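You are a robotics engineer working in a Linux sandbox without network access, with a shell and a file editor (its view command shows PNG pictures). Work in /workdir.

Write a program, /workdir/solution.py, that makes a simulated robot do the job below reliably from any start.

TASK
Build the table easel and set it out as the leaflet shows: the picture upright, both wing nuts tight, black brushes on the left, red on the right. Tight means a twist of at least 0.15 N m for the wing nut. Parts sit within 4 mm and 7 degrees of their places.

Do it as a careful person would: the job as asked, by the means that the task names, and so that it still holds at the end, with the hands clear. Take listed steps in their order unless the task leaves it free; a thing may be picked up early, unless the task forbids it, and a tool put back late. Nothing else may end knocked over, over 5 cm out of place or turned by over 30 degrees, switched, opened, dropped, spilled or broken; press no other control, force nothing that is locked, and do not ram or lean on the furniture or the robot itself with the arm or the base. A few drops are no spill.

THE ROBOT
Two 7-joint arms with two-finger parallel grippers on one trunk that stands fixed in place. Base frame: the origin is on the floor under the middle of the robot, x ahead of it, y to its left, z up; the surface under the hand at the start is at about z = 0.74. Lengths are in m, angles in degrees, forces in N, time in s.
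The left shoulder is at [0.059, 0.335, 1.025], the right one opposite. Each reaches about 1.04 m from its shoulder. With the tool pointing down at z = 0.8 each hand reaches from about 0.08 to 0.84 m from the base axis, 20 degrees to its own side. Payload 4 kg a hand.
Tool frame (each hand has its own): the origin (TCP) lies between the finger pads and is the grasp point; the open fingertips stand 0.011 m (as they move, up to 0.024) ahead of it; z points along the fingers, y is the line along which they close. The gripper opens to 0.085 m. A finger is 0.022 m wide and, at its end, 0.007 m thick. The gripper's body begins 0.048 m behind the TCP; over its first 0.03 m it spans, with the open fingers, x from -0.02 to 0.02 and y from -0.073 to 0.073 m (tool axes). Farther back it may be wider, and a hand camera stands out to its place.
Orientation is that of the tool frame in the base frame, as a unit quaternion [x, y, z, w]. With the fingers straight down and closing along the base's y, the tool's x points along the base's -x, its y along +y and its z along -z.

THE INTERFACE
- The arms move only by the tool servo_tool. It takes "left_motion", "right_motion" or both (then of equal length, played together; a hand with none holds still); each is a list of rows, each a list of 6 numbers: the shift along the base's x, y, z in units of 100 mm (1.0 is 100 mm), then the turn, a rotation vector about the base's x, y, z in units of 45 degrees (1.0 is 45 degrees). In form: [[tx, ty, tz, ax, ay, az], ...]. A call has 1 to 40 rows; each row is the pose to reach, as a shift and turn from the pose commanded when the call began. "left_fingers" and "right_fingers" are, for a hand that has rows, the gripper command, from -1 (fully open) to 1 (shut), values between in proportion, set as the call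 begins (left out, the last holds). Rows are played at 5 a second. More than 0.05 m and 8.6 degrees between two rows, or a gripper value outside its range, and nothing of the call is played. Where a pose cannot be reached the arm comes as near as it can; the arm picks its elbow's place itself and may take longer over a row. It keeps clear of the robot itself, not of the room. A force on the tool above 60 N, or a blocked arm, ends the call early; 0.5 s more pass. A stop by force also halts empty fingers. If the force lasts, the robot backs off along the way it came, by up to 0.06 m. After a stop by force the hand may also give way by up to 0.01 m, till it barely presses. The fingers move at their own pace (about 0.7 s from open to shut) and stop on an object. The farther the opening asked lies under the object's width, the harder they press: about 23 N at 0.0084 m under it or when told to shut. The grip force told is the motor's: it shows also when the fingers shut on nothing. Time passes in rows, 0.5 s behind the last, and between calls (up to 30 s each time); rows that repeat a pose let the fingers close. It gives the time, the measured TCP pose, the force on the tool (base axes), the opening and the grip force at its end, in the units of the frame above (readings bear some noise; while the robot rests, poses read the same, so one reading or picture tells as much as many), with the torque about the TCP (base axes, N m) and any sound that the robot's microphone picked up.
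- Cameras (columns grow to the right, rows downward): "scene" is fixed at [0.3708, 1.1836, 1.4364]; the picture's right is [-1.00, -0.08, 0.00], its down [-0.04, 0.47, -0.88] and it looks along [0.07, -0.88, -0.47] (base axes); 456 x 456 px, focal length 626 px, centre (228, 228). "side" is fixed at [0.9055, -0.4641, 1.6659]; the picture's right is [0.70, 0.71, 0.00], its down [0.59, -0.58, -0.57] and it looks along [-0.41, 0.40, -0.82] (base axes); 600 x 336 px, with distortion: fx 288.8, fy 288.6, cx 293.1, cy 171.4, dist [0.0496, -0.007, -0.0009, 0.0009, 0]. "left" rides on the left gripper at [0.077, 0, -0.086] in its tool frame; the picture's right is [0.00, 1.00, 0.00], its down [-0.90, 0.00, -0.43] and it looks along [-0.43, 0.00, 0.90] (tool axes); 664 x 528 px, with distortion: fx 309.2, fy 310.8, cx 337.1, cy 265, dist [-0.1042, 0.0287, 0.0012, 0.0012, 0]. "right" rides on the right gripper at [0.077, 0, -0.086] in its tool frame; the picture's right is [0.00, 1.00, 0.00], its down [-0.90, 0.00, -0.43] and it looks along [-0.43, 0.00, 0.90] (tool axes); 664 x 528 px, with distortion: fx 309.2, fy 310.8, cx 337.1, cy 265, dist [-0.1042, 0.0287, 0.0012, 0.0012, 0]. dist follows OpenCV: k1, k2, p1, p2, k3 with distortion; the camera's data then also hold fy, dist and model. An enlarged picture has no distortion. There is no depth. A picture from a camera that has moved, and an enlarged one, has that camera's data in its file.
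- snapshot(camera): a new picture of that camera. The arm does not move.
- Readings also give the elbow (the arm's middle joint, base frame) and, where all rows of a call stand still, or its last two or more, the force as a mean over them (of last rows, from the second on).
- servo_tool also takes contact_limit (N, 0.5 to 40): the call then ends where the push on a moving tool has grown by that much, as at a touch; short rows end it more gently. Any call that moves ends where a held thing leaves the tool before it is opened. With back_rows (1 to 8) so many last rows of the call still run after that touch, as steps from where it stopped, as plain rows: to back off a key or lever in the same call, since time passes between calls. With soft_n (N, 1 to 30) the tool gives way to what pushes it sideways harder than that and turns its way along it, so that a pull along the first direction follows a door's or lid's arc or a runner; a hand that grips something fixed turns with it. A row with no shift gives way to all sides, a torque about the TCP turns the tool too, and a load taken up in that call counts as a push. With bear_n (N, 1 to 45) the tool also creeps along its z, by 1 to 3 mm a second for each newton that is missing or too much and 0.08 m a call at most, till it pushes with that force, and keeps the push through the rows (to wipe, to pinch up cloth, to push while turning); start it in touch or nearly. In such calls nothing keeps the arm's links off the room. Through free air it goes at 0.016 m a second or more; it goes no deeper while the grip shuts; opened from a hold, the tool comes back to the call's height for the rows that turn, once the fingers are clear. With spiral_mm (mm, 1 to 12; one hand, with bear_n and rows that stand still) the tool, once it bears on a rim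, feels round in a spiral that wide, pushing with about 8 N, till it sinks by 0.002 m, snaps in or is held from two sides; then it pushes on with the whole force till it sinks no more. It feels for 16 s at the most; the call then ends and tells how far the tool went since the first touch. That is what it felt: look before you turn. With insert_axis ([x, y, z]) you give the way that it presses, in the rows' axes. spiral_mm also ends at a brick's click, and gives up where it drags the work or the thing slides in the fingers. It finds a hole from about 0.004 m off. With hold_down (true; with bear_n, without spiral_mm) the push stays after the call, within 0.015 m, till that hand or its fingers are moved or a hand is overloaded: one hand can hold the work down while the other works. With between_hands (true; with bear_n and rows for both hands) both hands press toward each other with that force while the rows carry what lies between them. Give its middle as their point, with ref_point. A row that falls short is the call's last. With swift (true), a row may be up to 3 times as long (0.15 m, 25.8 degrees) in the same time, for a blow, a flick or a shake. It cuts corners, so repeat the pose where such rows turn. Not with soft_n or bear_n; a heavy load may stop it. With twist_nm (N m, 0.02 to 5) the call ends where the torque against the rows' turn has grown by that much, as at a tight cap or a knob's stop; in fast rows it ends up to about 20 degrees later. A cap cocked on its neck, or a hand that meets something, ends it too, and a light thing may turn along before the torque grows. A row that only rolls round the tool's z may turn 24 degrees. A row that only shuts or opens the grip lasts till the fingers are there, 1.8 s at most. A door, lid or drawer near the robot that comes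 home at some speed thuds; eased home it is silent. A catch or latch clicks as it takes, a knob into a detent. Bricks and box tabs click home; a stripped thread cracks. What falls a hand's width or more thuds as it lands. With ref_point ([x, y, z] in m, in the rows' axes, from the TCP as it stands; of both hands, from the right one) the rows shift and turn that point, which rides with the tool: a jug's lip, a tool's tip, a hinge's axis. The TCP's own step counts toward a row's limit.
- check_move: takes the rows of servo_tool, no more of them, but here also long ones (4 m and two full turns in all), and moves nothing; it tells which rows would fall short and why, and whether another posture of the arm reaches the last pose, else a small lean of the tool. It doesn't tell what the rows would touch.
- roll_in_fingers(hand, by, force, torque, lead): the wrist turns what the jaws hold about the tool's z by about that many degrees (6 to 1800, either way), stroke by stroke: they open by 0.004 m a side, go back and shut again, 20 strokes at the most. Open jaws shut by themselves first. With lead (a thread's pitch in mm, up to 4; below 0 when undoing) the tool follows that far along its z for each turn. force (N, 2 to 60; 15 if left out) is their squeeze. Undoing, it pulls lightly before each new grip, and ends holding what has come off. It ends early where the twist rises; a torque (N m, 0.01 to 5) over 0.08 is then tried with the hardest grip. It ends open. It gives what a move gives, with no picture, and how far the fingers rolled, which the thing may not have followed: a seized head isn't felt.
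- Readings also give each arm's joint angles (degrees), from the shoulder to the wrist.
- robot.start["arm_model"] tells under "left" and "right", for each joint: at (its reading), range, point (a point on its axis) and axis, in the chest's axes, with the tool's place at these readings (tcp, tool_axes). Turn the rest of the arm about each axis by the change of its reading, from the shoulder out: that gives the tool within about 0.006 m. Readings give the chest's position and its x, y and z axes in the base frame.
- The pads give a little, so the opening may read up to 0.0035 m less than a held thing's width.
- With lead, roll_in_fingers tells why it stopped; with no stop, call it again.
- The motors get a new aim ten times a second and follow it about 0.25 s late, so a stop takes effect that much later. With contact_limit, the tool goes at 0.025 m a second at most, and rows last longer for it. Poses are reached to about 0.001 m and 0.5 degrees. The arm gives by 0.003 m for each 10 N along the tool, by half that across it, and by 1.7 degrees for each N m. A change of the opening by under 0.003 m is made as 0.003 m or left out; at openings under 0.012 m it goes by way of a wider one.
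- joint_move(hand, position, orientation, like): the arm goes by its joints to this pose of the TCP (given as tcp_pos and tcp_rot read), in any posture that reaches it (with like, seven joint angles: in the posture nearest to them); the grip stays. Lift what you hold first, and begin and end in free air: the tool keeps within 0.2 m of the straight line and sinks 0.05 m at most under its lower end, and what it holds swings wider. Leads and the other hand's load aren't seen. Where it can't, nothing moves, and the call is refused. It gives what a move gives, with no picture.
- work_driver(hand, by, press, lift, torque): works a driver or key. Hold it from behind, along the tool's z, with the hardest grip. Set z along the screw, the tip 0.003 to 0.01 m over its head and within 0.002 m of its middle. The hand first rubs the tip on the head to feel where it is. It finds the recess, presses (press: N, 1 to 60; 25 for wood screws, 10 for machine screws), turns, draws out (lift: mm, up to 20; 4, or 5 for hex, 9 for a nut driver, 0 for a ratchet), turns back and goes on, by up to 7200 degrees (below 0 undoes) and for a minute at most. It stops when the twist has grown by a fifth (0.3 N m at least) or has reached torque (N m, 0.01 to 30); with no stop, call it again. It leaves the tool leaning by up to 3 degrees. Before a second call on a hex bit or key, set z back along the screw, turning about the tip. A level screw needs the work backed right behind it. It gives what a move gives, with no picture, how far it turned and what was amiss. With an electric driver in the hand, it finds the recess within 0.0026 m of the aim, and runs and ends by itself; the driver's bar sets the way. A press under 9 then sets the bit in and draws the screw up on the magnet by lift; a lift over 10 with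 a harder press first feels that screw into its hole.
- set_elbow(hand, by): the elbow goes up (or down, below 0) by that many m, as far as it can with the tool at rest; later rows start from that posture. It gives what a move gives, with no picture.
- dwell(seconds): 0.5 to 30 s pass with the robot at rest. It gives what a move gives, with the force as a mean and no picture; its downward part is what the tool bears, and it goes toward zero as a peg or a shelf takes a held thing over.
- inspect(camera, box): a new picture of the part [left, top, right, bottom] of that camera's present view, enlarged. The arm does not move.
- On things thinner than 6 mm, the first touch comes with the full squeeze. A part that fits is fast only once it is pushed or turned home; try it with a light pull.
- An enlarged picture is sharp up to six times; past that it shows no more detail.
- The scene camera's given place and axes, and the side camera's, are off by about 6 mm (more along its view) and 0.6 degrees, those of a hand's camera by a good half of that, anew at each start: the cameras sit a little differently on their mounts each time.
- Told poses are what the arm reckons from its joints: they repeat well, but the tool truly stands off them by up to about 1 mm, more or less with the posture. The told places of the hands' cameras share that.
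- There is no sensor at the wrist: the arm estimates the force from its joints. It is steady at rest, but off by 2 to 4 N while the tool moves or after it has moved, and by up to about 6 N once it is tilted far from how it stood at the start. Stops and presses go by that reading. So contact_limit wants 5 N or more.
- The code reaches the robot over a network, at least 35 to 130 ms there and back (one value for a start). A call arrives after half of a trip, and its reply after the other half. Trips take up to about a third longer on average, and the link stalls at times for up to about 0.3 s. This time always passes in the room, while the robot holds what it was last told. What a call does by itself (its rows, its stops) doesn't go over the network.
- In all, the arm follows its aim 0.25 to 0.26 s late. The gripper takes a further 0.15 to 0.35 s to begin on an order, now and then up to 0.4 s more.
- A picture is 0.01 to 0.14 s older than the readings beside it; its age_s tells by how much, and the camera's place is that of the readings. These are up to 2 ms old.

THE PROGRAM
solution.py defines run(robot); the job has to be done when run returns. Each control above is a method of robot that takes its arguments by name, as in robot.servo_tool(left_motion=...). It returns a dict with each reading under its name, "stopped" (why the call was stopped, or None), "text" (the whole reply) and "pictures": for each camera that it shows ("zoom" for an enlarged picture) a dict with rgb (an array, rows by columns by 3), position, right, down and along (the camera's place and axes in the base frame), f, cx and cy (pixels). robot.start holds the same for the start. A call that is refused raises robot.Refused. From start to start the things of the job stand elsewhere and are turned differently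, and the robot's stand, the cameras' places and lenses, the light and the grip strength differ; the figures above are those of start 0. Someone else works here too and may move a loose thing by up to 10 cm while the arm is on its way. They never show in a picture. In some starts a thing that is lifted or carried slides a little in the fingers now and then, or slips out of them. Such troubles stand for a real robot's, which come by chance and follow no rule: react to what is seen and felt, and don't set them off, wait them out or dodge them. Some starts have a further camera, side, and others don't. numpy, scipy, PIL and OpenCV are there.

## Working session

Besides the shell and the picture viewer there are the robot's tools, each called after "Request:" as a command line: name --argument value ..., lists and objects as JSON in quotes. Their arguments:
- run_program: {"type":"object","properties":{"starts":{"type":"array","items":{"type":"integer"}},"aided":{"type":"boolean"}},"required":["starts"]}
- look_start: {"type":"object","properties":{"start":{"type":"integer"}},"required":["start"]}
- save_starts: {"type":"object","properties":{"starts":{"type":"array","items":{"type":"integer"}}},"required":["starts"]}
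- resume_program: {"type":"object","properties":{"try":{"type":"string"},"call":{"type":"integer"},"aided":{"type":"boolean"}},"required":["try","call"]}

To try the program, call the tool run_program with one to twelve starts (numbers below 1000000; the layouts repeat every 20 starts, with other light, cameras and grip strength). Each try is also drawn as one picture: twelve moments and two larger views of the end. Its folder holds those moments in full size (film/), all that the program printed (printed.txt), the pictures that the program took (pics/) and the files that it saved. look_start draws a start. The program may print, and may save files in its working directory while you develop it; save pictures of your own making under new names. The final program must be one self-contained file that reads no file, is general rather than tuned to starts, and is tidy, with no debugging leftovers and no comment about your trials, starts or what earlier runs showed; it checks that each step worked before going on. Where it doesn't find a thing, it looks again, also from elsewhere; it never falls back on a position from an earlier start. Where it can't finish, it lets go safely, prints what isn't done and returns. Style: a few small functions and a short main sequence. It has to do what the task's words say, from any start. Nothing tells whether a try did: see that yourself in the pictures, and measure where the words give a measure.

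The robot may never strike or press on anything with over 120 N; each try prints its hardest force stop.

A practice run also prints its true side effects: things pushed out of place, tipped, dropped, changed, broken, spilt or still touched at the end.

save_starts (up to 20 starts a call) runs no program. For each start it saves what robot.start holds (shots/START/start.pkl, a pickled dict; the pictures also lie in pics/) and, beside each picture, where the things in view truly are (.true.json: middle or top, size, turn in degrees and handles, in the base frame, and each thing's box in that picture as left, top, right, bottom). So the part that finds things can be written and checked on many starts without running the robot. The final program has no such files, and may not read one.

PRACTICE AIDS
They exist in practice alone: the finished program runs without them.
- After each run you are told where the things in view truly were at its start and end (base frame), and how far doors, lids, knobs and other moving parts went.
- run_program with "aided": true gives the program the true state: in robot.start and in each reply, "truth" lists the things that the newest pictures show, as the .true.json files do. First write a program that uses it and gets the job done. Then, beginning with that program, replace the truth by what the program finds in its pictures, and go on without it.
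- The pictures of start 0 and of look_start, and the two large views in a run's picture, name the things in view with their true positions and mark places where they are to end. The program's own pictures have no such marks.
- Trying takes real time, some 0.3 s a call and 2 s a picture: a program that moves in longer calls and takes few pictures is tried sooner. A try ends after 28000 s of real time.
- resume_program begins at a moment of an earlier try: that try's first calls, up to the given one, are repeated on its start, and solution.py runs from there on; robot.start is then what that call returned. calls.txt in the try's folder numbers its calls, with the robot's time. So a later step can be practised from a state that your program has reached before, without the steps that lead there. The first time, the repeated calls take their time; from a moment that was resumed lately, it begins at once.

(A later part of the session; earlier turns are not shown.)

```bash
cd /workdir && ls dev && wc dev/[a-z]_*.py && cat dev/build.sh && cat dev/a_geometry.py dev/b_view.py dev/c_kin.py
```

```text
a_geometry.py
b_view.py
build.sh
c_kin.py
crop.py
d_parts.py
devtail.py
dim_base.py
dim_left.py
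dim_right.py
e_hand.py
f_survey.py
fake.py
g_grips.py
grip.pkl
h_seeing.py
i_handling.py
j_nuts.py
k_job.py
kin.py
lib0.py
log.sh
m1.py
main.py
main_full.py
mont.py
mounts0.pkl
offsim.py
plantest.py
seg.sh
show.py
sub.py
sum.sh
tools.py
x1.py
x2.py
x3.py
   245   1302   9944 dev/a_geometry.py
   212   1622  12906 dev/b_view.py
   112    803   6699 dev/c_kin.py
   194   1492  10261 dev/d_parts.py
   394   2245  19368 dev/e_hand.py
   269   1841  14772 dev/f_survey.py
   340   2958  21582 dev/g_grips.py
   172   1100   8695 dev/h_seeing.py
   305   1671  13823 dev/i_handling.py
   145    865   6797 dev/j_nuts.py
   195   1002   8518 dev/k_job.py
  2583  16901 133365 total
#!/bin/bash
# dev build: sources + tracing harness + the given main
cd /workdir; cat dev/[a-z]_*.py dev/devtail.py ${1:-dev/main.py} > solution.py; python3 -c "import ast;ast.parse(open('solution.py').read())"; python3 -m pyflakes solution.py 2>/dev/null | grep -v "imported but\|redefinition" | head
import contextlib
import copy
import functools
import itertools
import types

import cv2
import numpy as np
from scipy.spatial.transform import Rotation

# ----------------------------------------------------------------------------------------------
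# Poses: 4 x 4 matrices. Lengths in m, angles in degrees.
# ----------------------------------------------------------------------------------------------
MM = 0.001
X, Y, Z = np.eye(3)
inv = np.linalg.inv
NO_BOXES = np.zeros((0, 4, 4))      # a box is the matrix that maps the cube from -1 to 1 onto it


def shift(x=0.0, y=0.0, z=0.0):
    pose = np.eye(4)
    pose[:3, 3] = x, y, z
    return pose


def turn(vector):
    pose = np.eye(4)
    pose[:3, :3] = cv2.Rodrigues(np.radians(np.asarray(vector, float)))[0]
    return pose


def rx(angle):
    return turn(X * angle)


def ry(angle):
    return turn(Y * angle)


def rz(angle):
    return turn(Z * angle)


def nudge(six):
    """A small pose from three shifts in mm and three turns in degrees."""
    pose = turn(six[3:])
    pose[:3, 3] = np.asarray(six[:3]) * MM
    return pose


def place_of(pose):
    return pose[:3, 3].copy()


def turn_of(pose):
    return Rotation.from_matrix(pose[:3, :3]).as_rotvec(degrees=True)


def yaw_of(pose):
    return np.degrees(np.arctan2(pose[1, 0] - pose[0, 1], pose[0, 0] + pose[1, 1]))


def apart(a, b):
    """Distance and angle between two poses."""
    return np.linalg.norm(a[:3, 3] - b[:3, 3]), np.linalg.norm(turn_of(inv(a) @ b))


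def moved(pose, by):
    """The pose shifted along the base frame's axes."""
    return shift(*by) @ pose


def line(a, b, step, angle=8.0):
    """Poses on the straight way from a to b, b included, no farther apart than a step and an angle."""
    distance, twist = apart(a, b)
    count = int(max(1, np.ceil(distance / step - 1e-6), np.ceil(twist / angle - 1e-6)))
    way, axis = place_of(b) - place_of(a), turn_of(inv(a) @ b)
    return [moved(a, way * part) @ turn(axis * part) for part in np.arange(1, count + 1) / count]


def path_through(poses, step, angle=8.0):
    return [poses[0]] + [pose for a, b in zip(poses, poses[1:]) for pose in line(a, b, step, angle)]


def length_of(poses):
    return sum(np.linalg.norm(place_of(a) - place_of(b)) for a, b in zip(poses, poses[1:]))


def pointing(yaw, tilt):
    """The tool pointing down, its camera toward the robot, then leant to the camera's side and turned."""
    return rz(yaw) @ ry(180 - tilt)


def carry(pose, points):
    return np.asarray(points) @ pose[:3, :3].T + pose[:3, 3]


def around(pose, radius):
    return carry(pose, radius * np.r_[np.eye(3), -np.eye(3)])


def unit(vectors):
    vectors = np.asarray(vectors, float)
    return vectors / np.maximum(np.linalg.norm(vectors, axis=-1, keepdims=True), 1e-12)


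def wrap(angle):
    return (angle + 180.0) % 360.0 - 180.0


class Shape:
    """A part as the cameras and the planner know it, given in mm: sharp edges, rods and solid boxes."""

    def __init__(self, pitch=4.0):
        self.pitch = pitch
        self.edges = np.zeros((0, 4, 3))    # point, tangent, and the normals of the two faces that meet there
        self.soft = np.zeros(0, bool)       # rounded edges, which show only as an outline
        self.rods = []
        self.boxes = NO_BOXES

    def edge(self, a, b, face, other=None, frame=np.eye(4), count=None):
        a, b = np.array(a, float), np.array(b, float)
        count = count or int(np.clip(np.linalg.norm(b - a) / self.pitch, 3, 24))
        points = (a + np.outer((np.arange(count) + 1) / (count + 1), b - a)) * MM
        return self._add(points, unit(b - a), face, face if other is None else other, frame)

    def outline(self, corners, face=Z, frame=np.eye(4), count=None):
        for a, b in zip(corners, list(corners[1:]) + [corners[0]]):
            self.edge(a, b, face, frame=frame, count=count)
        return self

    def square(self, x, y, z, side, frame=np.eye(4)):
        h = side / 2
        corners = [(x - h, y - h, z), (x + h, y - h, z), (x + h, y + h, z), (x - h, y + h, z)]
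        return self.outline(corners, frame=frame, count=7)

    def ring(self, x, y, z, radius, face=Z, frame=np.eye(4), count=20, wall=False, soft=False):
        angle = (np.arange(count) + 0.5) * 2 * np.pi / count
        out = np.c_[np.cos(angle), np.sin(angle), 0 * angle]
        face = out if face is None else face
        return self._add((out * radius + (x, y, z)) * MM, np.cross(Z, out), face, out if wall or soft else face, frame, soft)

    def rod(self, a, b, radius, end_radius=None, count=10):
        steps = (np.arange(count) + 0.5) / count
        a, b = np.array(a, float), np.array(b, float)
        radii = radius + steps * ((end_radius or radius) - radius)
        self.rods.append(((a + np.outer(steps, b - a)) * MM, unit(b - a), radii * MM))
        return self

    def solid(self, low, high, frame=np.eye(4)):
        low, high = np.array(low, float) * MM, np.array(high, float) * MM
        self.boxes = np.concatenate([self.boxes, [frame @ shift(*(low + high) / 2) @ np.diag([*(high - low) / 2, 1])]])
        return self

    def block(self, low, high, frame=np.eye(4), foot=False):
        """A solid box with its edges; those of its underside only with foot."""
        ends = np.array([low, high], float)
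        for along in range(3):
            i, j = (along + 1) % 3, (along + 2) % 3
            for side_i, side_j in ((0, 0), (0, 1), (1, 0), (1, 1)):
                a = ends[0].copy()
                a[i], a[j] = ends[side_i, i], ends[side_j, j]
                b = a.copy()
                b[along] = ends[1, along]
                if foot or b[2] > ends[0, 2]:
                    faces = np.eye(3)[i] * (2 * side_i - 1), np.eye(3)[j] * (2 * side_j - 1)
                    self.edge(a, b, *faces, frame=frame)
        return self.solid(low, high, frame)

    def include(self, other, frame):
        """Takes in another shape that stands at that pose."""
        self._add(*other.edges.transpose(1, 0, 2), frame, other.soft)
        self.rods += [(carry(frame, middles), frame[:3, :3] @ axis, radii) for middles, axis, radii in other.rods]
        self.boxes = np.concatenate([self.boxes, frame @ other.boxes])
        return self

    def within(self, radius):
        """Leaves out the edges and rods that are farther than that from the origin."""
        near = np.linalg.norm(self.edges[:, 0], axis=1) < radius
        self.edges, self.soft = self.edges[near], self.soft[near]
        self.rods = [rod for rod in self.rods if np.linalg.norm(rod[0], axis=1).min() < radius]
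        return self

    def _add(self, points, tangent, face, other, frame, soft=False):
        rows = np.stack([np.broadcast_to(v, points.shape) for v in (points, tangent, face, other)], 1)
        rows = rows @ frame[:3, :3].T
        rows[:, 0] += frame[:3, 3]
        self.edges = np.concatenate([self.edges, rows])
        self.soft = np.concatenate([self.soft, np.broadcast_to(soft, len(rows))])
        return self

    def contour(self, eye):
        """Points and tangents of the edges and rod outlines, and which of them face an eye at that place."""
        points, tangents = [self.edges[:, 0]], [self.edges[:, 1]]
        sight = unit(eye - points[0])
        faces = np.einsum('ij,ikj->ik', sight, self.edges[:, 2:]) > 0.08
        facing = [faces.any(axis=1) & ~(self.soft & faces.all(axis=1))]
        for middles, axis, radii in self.rods:
            sight = eye - middles
            sight -= np.outer(sight @ axis, axis)
            sine = np.minimum(radii / np.maximum(np.linalg.norm(sight, axis=1), 1e-9), 1)[:, None]
            for side in (-1, 1):
                out = unit(sight) * sine + side * np.cross(axis, unit(sight)) * np.sqrt(1 - sine ** 2)
                points.append(middles + out * radii[:, None])
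                tangents.append(np.broadcast_to(axis, middles.shape))
                facing.append(sine[:, 0] < 0.5)
        return np.concatenate(points), np.concatenate(tangents), np.concatenate(facing)


def corners_of(boxes):
    cube = np.array([(x, y, z, 1) for x in (-1, 1) for y in (-1, 1) for z in (-1, 1)])
    return np.einsum('mij,nj->mni', boxes[:, :3], cube).reshape(-1, 3)


def hidden(eye, points, boxes):
    """Which of the points lie behind one of the boxes, seen from the eye."""
    local = inv(boxes)
    start = (local[:, :3, :3] @ eye + local[:, :3, 3])[:, :, None]
    way = local[:, :3, :3] @ (points - eye).T
    way[np.abs(way) < 1e-9] = 1e-9
    half = 1 - 0.3 * MM / np.linalg.norm(boxes[:, :3, :3], axis=1)[:, :, None]
    middle, width = -start / way, half / np.abs(way)
    enter, leave = (middle - width).max(axis=1), (middle + width).min(axis=1)
    return ((enter < leave) & (enter > 0) & (enter < 0.995)).any(axis=0)


def clearance(some, others, enough=0.03):
    """The least gap between two sets of boxes, below 0 where they overlap, and no more than enough."""
    reach = [np.abs(boxes[:, :3, :3]).sum(axis=2) for boxes in (some, others)]
    between = others[None, :, :3, 3] - some[:, None, :3, 3]
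    i, j = np.nonzero((np.abs(between) < reach[0][:, None] + reach[1][None] + enough).all(axis=2))
    a, b = some[i, :3, :3].transpose(0, 2, 1), others[j, :3, :3].transpose(0, 2, 1)
    axes = unit(np.concatenate([a, b, np.cross(a[:, :, None], b[:, None]).reshape(-1, 9, 3) + 1e-11], axis=1))
    widths = np.abs(axes @ np.concatenate([a, b], axis=1).transpose(0, 2, 1)).sum(axis=2)
    return (np.abs(np.einsum('nkj,nj->nk', axes, between[i, j])) - widths).max(axis=1).min(initial=enough)


def distance_to(boxes, points):
    """How far each point lies from the nearest of the boxes."""
    nearest = np.full(len(points), np.inf)
    for box in boxes:
        half = np.linalg.norm(box[:3, :3], axis=0)
        outside = np.maximum(np.abs((points - box[:3, 3]) @ (box[:3, :3] / half)) - half, 0)
        nearest = np.minimum(nearest, np.linalg.norm(outside, axis=1))
    return nearest
# ----------------------------------------------------------------------------------------------
# Pictures, and fitting shapes to the edges in them
# ----------------------------------------------------------------------------------------------
class View:
    """A picture with its lens. mount holds the correction of its camera's told pose."""

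    def __init__(self, picture, mount, screens=NO_BOXES):
        self.rgb = np.asarray(picture['rgb'])
        self.size = self.rgb.shape[1::-1]
        self.focal = np.array([picture['f'], picture.get('fy', picture['f'])])
        self.centre = np.array([picture['cx'], picture['cy']]) - 0.5
        self.dist = np.array(picture.get('dist', np.zeros(5)), float)
        self.told = shift(*picture['position'])
        axes = np.array([picture[key] for key in ('right', 'down', 'along')], float).T
        self.told[:3, :3] = Rotation.from_matrix(axes).as_matrix()
        self.mount = mount
        self.screens = screens
        self.tone = cv2.GaussianBlur(np.log(self.rgb.astype(np.float32) + 25), (0, 0), 0.8)

    @property
    def pose(self):
        return self.told @ nudge(self.mount)

    def grey(self):
        """The colour that most of the picture's plain, light surfaces have."""
        colours = self.rgb[::4, ::4].reshape(-1, 3) + 4.0
        plain = (colours.max(axis=1) < 1.3 * colours.min(axis=1)) & (colours.min(axis=1) > 60)
        return np.median(colours[plain] if plain.any() else colours, axis=0)

    def project(self, points):
        """Pixels of points of the base frame; far outside the picture for those behind the camera."""
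        local = carry(inv(self.pose), points)
        depth = np.maximum(local[..., 2], 1e-3)
        x, y = np.clip(local[..., 0] / depth, -2, 2), np.clip(local[..., 1] / depth, -2, 2)
        k1, k2, p1, p2, k3 = self.dist
        r2 = x * x + y * y
        gain = 1 + r2 * (k1 + r2 * (k2 + r2 * k3))
        bent = (x * gain + 2 * p1 * x * y + p2 * (r2 + 2 * x * x), y * gain + p1 * (r2 + 2 * y * y) + 2 * p2 * x * y)
        return np.stack(bent, -1) * self.focal + self.centre

    def rays(self, pixels):
        lens = np.array([[self.focal[0], 0, self.centre[0]], [0, self.focal[1], self.centre[1]], [0, 0, 1]])
        flat = cv2.undistortPoints(np.array(pixels, float).reshape(-1, 1, 2), lens, self.dist)[:, 0]
        return unit(np.c_[flat, np.ones(len(flat))] @ self.pose[:3, :3].T)

    def inside(self, pixels, border=3):
        return np.all((pixels >= border) & (pixels < np.array(self.size) - 1 - border), axis=-1)

    def sample(self, image, pixels):
        """The image's values at an array of pixels of two or three dimensions."""
        grid = np.asarray(pixels, np.float32)
        grid = grid[None] if grid.ndim == 2 else grid
        values = cv2.remap(image, grid[..., 0], grid[..., 1], cv2.INTER_LINEAR, borderMode=cv2.BORDER_REPLICATE)
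        return values[0] if np.ndim(pixels) == 2 else values

    def contour(self, shape, pose, screens=NO_BOXES):
        """The shape's edge points that this view shows: points and tangents in the shape's frame."""
        eye = place_of(self.pose)
        points, tangents, facing = shape.contour(carry(inv(pose), eye))
        world = carry(pose, points)
        index = np.flatnonzero(facing & self.inside(self.project(world)))
        index = index[~hidden(eye, world[index], np.concatenate([pose @ shape.boxes, self.screens, screens]))]
        return points[index], tangents[index]

    def trace(self, pose, points, tangents):
        """Pixels of edge points, the edges' normals in the picture, and the pixels that a mm makes there."""
        pixels = self.project(carry(pose, points))
        along = unit(self.project(carry(pose, points + 0.2 * MM * tangents)) - pixels)
        scale = self.focal[0] * MM / np.linalg.norm(carry(pose, points) - place_of(self.pose), axis=-1)
        return pixels, along[..., ::-1] * (1, -1), scale
< truncated lines 370-380 >
...1], slope[:, 2:]
        peak = (middle >= left) & (middle > right) & (np.abs(steps) <= reach[:, None])
        merit = peak * np.minimum(middle, 0.35) * np.exp(-0.5 * (steps / (0.7 * reach[:, None])) ** 2)
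        best = np.arange(len(pixels)), merit.argmax(axis=1)
        bend = np.minimum(left[best] - 2 * middle[best] + right[best], -1e-6)
        offset = steps[best[1]] + np.clip(0.25 * (left[best] - right[best]) / bend, -0.5, 0.5)
        return offset, middle[best] * peak[best]

    def contrast(self, shape, pose, changes, blur, screens=NO_BOXES):
        """How well the picture's edges, give or take blur mm, suit the shape at each pose @ change."""
        points, tangents = self.contour(shape, pose, screens)
        if len(points) < 8:
            return np.zeros(len(changes))
        pick = np.unique(np.linspace(0, len(points) - 1, 160).astype(int))
        ends = np.stack([points[pick], points[pick] + MM * tangents[pick]])
        gap = max(1.0, blur * np.median(self.trace(pose, points, tangents)[2]))
        scores = []
        for some in np.array_split(pose @ changes, len(changes) // 2000 + 1):
            pixels, ahead = self.project(np.einsum('mij,enj->emni', some[:, :3, :3], ends) + some[:, None, :3, 3])
            across = unit(ahead - pixels)[..., ::-1] * (gap, -gap)
            step = np.linalg.norm(self.sample(self.tone, pixels + across) - self.sample(self.tone, pixels - across), axis=2)
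            scores.append((np.minimum(step, 0.45) * self.inside(pixels)).mean(axis=1))
        return np.concatenate(scores) / 0.45


def grid(*ranges):
    """Small poses: every mix of the six ranges (half width, step), as for nudge; None leaves one out."""
    axes = [np.arange(-r[0], r[0] + 1e-6, r[1]) if r else [0.0] for r in ranges + (None,) * (6 - len(ranges))]
    mixes = np.stack(np.meshgrid(*axes), -1).reshape(-1, 6)
    poses = np.tile(np.eye(4), (len(mixes), 1, 1))
    poses[:, :3, :3] = Rotation.from_rotvec(mixes[:, 3:], degrees=True).as_matrix()
    poses[:, :3, 3] = mixes[:, :3] * MM
    return poses


def candidates(views, shape, pose, changes, blur, screens=NO_BOXES, count=3):
    """The few distinct poses among pose @ changes that suit the views best, each with a score from 0 to 1."""
    scores = np.mean([view.contrast(shape, pose, changes, blur, screens) for view in views], axis=0)
    corners = np.einsum('mij,nj->mni', changes[:, :3], np.c_[corners_of(shape.boxes[:2]), np.ones(8 * len(shape.boxes[:2]))])
    found = []
    while len(found) < count and scores.max() >= 0:
        best = scores.argmax()
        found.append((pose @ changes[best], scores[best]))
        scores[np.linalg.norm(corners - corners[best], axis=2).max(axis=1) < 2.5 * blur * MM] = -1
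    return found


def search(views, shape, pose, changes, blur, screens=NO_BOXES):
    return candidates(views, shape, pose, changes, blur, screens, 1)[0]


def edge_errors(view, shape, pose, reach, screens):
    """How far the picture's edges lie off the shape's, in mm, and how that changes with its pose, the camera's and its size."""
    points, tangents = view.contour(shape, pose, screens)
    if len(points) < 2:
        return np.zeros(0), np.zeros((0, 13)), np.zeros(0), np.zeros(0, bool)
    pixels, normals, scale = view.trace(pose, points, tangents)
    offset, strength = view.find_edges(pixels, normals, np.maximum(reach * scale, 2))
    steps = [nudge(step) for step in 0.01 * np.eye(6)]
    poses = [pose @ step for step in steps] + [view.pose @ inv(step) @ inv(view.pose) @ pose for step in steps]
    middle, growth = points.mean(axis=0), 1 + 0.01 * MM / np.linalg.norm(points.std(axis=0))
    poses.append(pose @ shift(*middle) @ np.diag([growth, growth, growth, 1]) @ shift(*-middle))
    slopes = np.stack([((view.project(carry(other, points)) - pixels) * normals).sum(axis=1) for other in poses], 1)
    return offset / scale, 100 * slopes / scale[:, None], np.hypot(0.12, 0.3 / scale), strength > 0.05


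def refine(views, shape, pose, spread, reaches=(3, 2, 1, 0.7), screens=NO_BOXES, fingers=None):
    """Fits the pose to the views' edges; spread is how far off it may be, in mm and degrees, as for nudge.

    Given the shape of the fingers in the views, it fits the mount that they share too. Gives the pose and
    the share of the shape's edges that the views bear out."""
    spread = np.maximum(np.r_[spread, np.repeat((3, 0.5), 3) * bool(fingers), 0.2], 1e-3)
    total, support = np.zeros(13), 0.0
    for reach in reaches:
        found = [edge_errors(view, shape, pose @ nudge(total[:6]), reach, screens) for view in views]
        for view in views if fingers else ():
            found.append(edge_errors(view, fingers, view.told @ inv(CAMERA), reach, NO_BOXES))
            found[-1][1][:, [0, 1, 2, 3, 4, 5, 12]] = 0
        errors, slopes, noise, seen = map(np.concatenate, zip(*found))
        if len(errors) < 6:
            return pose, 0.0
        trust = seen / noise ** 2 * min(1, (60 if fingers else 12) * len(views) / len(errors))
        step = np.zeros(13)
        for width in [0.7] * 3 + [0.3] * 5:
            weights = trust / (1 + ((errors - slopes @ step) / np.maximum(width * reach, 1.5 * noise)) ** 2) ** 2
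            step = np.linalg.solve(slopes.T @ (slopes * weights[:, None]) + np.diag(spread ** -2),
                                   slopes.T @ (weights * errors) - total / spread ** 2)
        total[:12] += step[:12]
        if fingers:
            views[0].mount += step[6:12]
        support = np.mean(seen & (np.abs(errors - slopes @ step) < 0.25 + 1.5 * noise))
    return pose @ nudge(total[:6]), support


def backing(views, shape, pose, rival, screens):
    """The share of the shape's edges that the views bear out, among those that a rival pose would have elsewhere."""
    errors, slopes, noise, seen = map(np.concatenate, zip(*[edge_errors(view, shape, pose, 0.7, screens) for view in views]))
    change = inv(pose) @ rival
    telling = np.abs(slopes[:, :6] @ np.r_[place_of(change) / MM, turn_of(change)]) > 1
    return (seen & (np.abs(errors) < 0.25 + 1.5 * noise))[telling].sum() / max(telling.sum(), 10)


def relocate(views, shape, pose, spread, changes, screens=NO_BOXES):
    """Like refine, but it also tries whether the shape has made one of the changes."""
    best, support = refine(views, shape, pose, spread, screens=screens)
    for guess, _ in candidates(views, shape, pose, changes, 1.2, screens) if support < 0.97 else ():
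        other, better = refine(views, shape, guess, spread, (2, 1, 0.7), screens)
        if better > support and backing(views, shape, other, best, screens) > backing(views, shape, best, other, screens) + 0.25:
            best, support = other, better
    return best, support


def stereo(first, second, third):
    """The points that two views from a small step apart show sharply and that a third bears out.

    Gives rows of place, and colour over the table's grey."""
    way = carry(inv(first.pose), place_of(second.pose))
    down = unit(np.cross(Z, way))
    pixels = np.stack(np.meshgrid(np.arange(-380, 380), np.arange(-380, 380), [300]), -1)[:, :, 0]
    rays = pixels / 300 @ np.array([unit(way), down, np.cross(unit(way), down)]) @ first.pose[:3, :3].T
    spots = [view.project(place_of(view.pose) + rays) for view in (first, second)]
    tones = [view.sample(view.tone, spot) for view, spot in zip((first, second), spots)]
    matcher = cv2.StereoSGBM_create(0, 80, 5, 600, 2400, 1, 31, 15, 80, 1, cv2.STEREO_SGBM_MODE_HH)
    shifts = matcher.compute(*[np.clip((tone - 3.2) * 104, 0, 255).astype(np.uint8) for tone in tones]) / 16
    points = place_of(first.pose) + rays * 300 * np.linalg.norm(way) / np.maximum(shifts, 1)[..., None]
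    grain, misfit = (cv2.blur(np.abs(tones[0] - other).max(axis=2), (5, 5))
                     for other in (np.roll(tones[0], 2, axis=1), third.sample(third.tone, third.project(points))))
    sure = (shifts > 8) & (cv2.morphologyEx(shifts, cv2.MORPH_GRADIENT, np.ones((5, 5))) < 1.2) & first.inside(spots[0], 6)
    sure &= (grain > 0.06) & (misfit < 0.7 * grain + 0.02)
    points, colours = points[sure], (first.sample(first.rgb, spots[0])[sure] + 4.0) / first.grey
    return np.c_[points, colours][second.inside(second.project(points), 6) & (distance_to(first.screens, points) > 0.04)]
# ----------------------------------------------------------------------------------------------
# The arm's joints
# ----------------------------------------------------------------------------------------------
WRIST = 0.3095      # how far the wrist lies behind the TCP
JOINT_STIFFNESS = np.array([900, 600, 600, 600, 500, 500, 500])     # N m a radian
BEARABLE = 12.0     # the most strain that a way is planned with
EASY_RANGE = np.array([(-125, -60, -135, 2, -175, -10, -175), (125, 126, 135, 145, 175, 117, 175)])


class Chain:
    """Kinematics of one arm, worked for many postures at once."""

    def __init__(self, start, side):
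        model = start['arm_model'][side]
        chest = shift(*start['chest position'])
        chest[:3, :3] = np.array(start['chest axes']).T
        self.at = np.array(model['at'])
        self.low, self.high = np.array(model['range']).T
        self.low, self.high = np.maximum(self.low, EASY_RANGE[0]), np.minimum(self.high, EASY_RANGE[1])
        self.points = carry(chest, model['point'])
        self.axes = unit(np.array(model['axis']) @ chest[:3, :3].T)
        self.tool = chest @ shift(*model['tcp'])
        self.tool[:3, :3] = Rotation.from_matrix(chest[:3, :3] @ np.array(model['tool_axes']).T).as_matrix()
        self.column = self.points[1] - np.outer((0, 0.08, 0.16), Z)
        self.avoid = self.column * (1, -1, 1)       # points along the other arm
        self.tops = np.zeros((0, 3))                # the tops of tall things
        spread = np.random.default_rng(0).uniform(-1, 1, (48, 7))
        self.seeds = (0, 30, 0, 80, 0, 60, 0) + spread * (70, 20, 90, 25, 130, 25, 170)

    def forward(self, postures):
        """The tool's poses, and the joints' places and axes."""
        angles = np.radians(np.atleast_2d(postures) - self.at)
        poses = np.tile(np.eye(4), (len(angles), 1, 1))
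        places, axes = [], []
        for point, axis, angle in zip(self.points, self.axes, angles.T):
            places.append(poses[:, :3, :3] @ point + poses[:, :3, 3])
            axes.append(poses[:, :3, :3] @ axis)
            skew = np.cross(np.eye(3), axis)
            turned = np.eye(3) + np.sin(angle)[:, None, None] * skew + (1 - np.cos(angle))[:, None, None] * (skew @ skew)
            poses[:, :3, :3] = poses[:, :3, :3] @ turned
            poses[:, :3, 3] = places[-1] - poses[:, :3, :3] @ point
        return poses @ self.tool, np.stack(places, 1), np.stack(axes, 1)

    def solve(self, goal, postures, rounds=14):
        """Each posture moved as little as need be to bring the tool to the goal, and whether that worked."""
        postures = np.array(postures, float)
        for _ in range(rounds):
            poses, places, axes = self.forward(postures)
            twist = Rotation.from_matrix(goal[:3, :3] @ poses[:, :3, :3].transpose(0, 2, 1)).as_rotvec()
            error = np.c_[goal[:3, 3] - poses[:, :3, 3], 0.3 * twist]
            if np.abs(error).max() < 0.1 * MM:
                break
            jacobian = np.concatenate([np.cross(axes, poses[:, None, :3, 3] - places), 0.3 * axes], 2)
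            square = jacobian.transpose(0, 2, 1) @ jacobian + 1e-4 * np.eye(6)
            step = np.degrees(jacobian @ np.linalg.solve(square, error[..., None]))[..., 0]
            postures += step / np.maximum(1, np.abs(step).max(axis=1, keepdims=True) / 35)
        return postures, np.linalg.norm(error, axis=1) < 1 * MM

    def give(self, posture, force):
        """How far a force on the tool pushes it aside, as the joints yield."""
        pose, places, axes = (values[0] for values in self.forward(posture))
        levers = np.cross(axes, place_of(pose) - places)
        return (levers @ force / JOINT_STIFFNESS) @ levers

    def limbs(self, postures):
        """Points along the arm from the shoulder to the gripper; the sixth is the elbow."""
        places = self.forward(postures)[1][:, [1, 3, 5, 6]]
        steps = [np.linspace(places[:, k], places[:, k + 1], count, endpoint=False) for k, count in enumerate((5, 4, 2))]
        return np.concatenate(steps + [places[None, :, 3]]).transpose(1, 0, 2)

    def strain(self, postures):
        """A cost for postures: joints near their ends, an elbow low or swung inward, the other arm or things near."""
        room = np.minimum(postures - self.low, self.high - postures)
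        limbs = self.limbs(postures)
        inward = (self.points[0, 1] - limbs[:, 5, 1]) * np.sign(self.points[0, 1])
        gap, over = (np.linalg.norm(some[:, :, None] - others, axis=3).min(axis=(1, 2), initial=1)
                     for some, others in ((limbs, self.avoid), (limbs[:, 5:10], self.tops)))
        excess = np.c_[2 - room / 12, (6 - room) / 1.2, (1.3 - limbs[:, 5, 2]) / 0.14, (inward - 0.1) / 0.12,
                       (0.19 - gap) / 0.04, (0.135 - gap) / 0.003, (0.12 - over) / 0.014, (13 - np.abs(postures[:, 1])) / 6]
        return (np.maximum(0, excess) ** 2).sum(axis=1)

    def track(self, postures, poses, limit=BEARABLE):
        """Where postures end up as the tool is servoed through the poses, and the most strain on the way."""
        postures = np.array(postures, float, ndmin=2)
        worst = np.zeros(len(postures))
        for pose in poses:
            going = np.isfinite(worst)
            if going.any():
                postures[going], reached = self.solve(pose, postures[going])
                strain = np.maximum(worst[going], self.strain(postures[going]))
                worst[going] = np.where(reached & (strain < limit), strain, np.inf)
        return postures, worst

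    def may_reach(self, poses):
        """A quick test: is the wrist neither too near to the shoulder nor too far from it?"""
        distances = np.linalg.norm(np.array([carry(pose, -WRIST * Z) for pose in poses]) - self.points[1], axis=1)
        return 0.25 < distances.min() and distances.max() < 0.735

    def postures_for(self, poses, near):
        """Unlike postures at the first pose from which the tool can go through the others, each with its cost."""
        first = wrap(self.solve(poses[0], np.vstack([near, self.seeds]), rounds=22)[0])
        costs = self.track(first, path_through(poses, 0.1, 20))[1] + np.abs(first - near) @ (3, 3, 2, 2, 1, 1, 1) / 500
        found = []
        while np.isfinite(costs.min()) and len(found) < 3:
            found.append((costs.min(), first[costs.argmin()]))
            costs[np.abs(first - found[-1][1]).max(axis=1) < 50] = np.inf
        return found

    def effort(self, poses, near):
        """The cost of going through the poses in the best posture."""
        found = self.may_reach(poses) and self.postures_for(poses, near)
        return found[0][0] if found else np.inf
```

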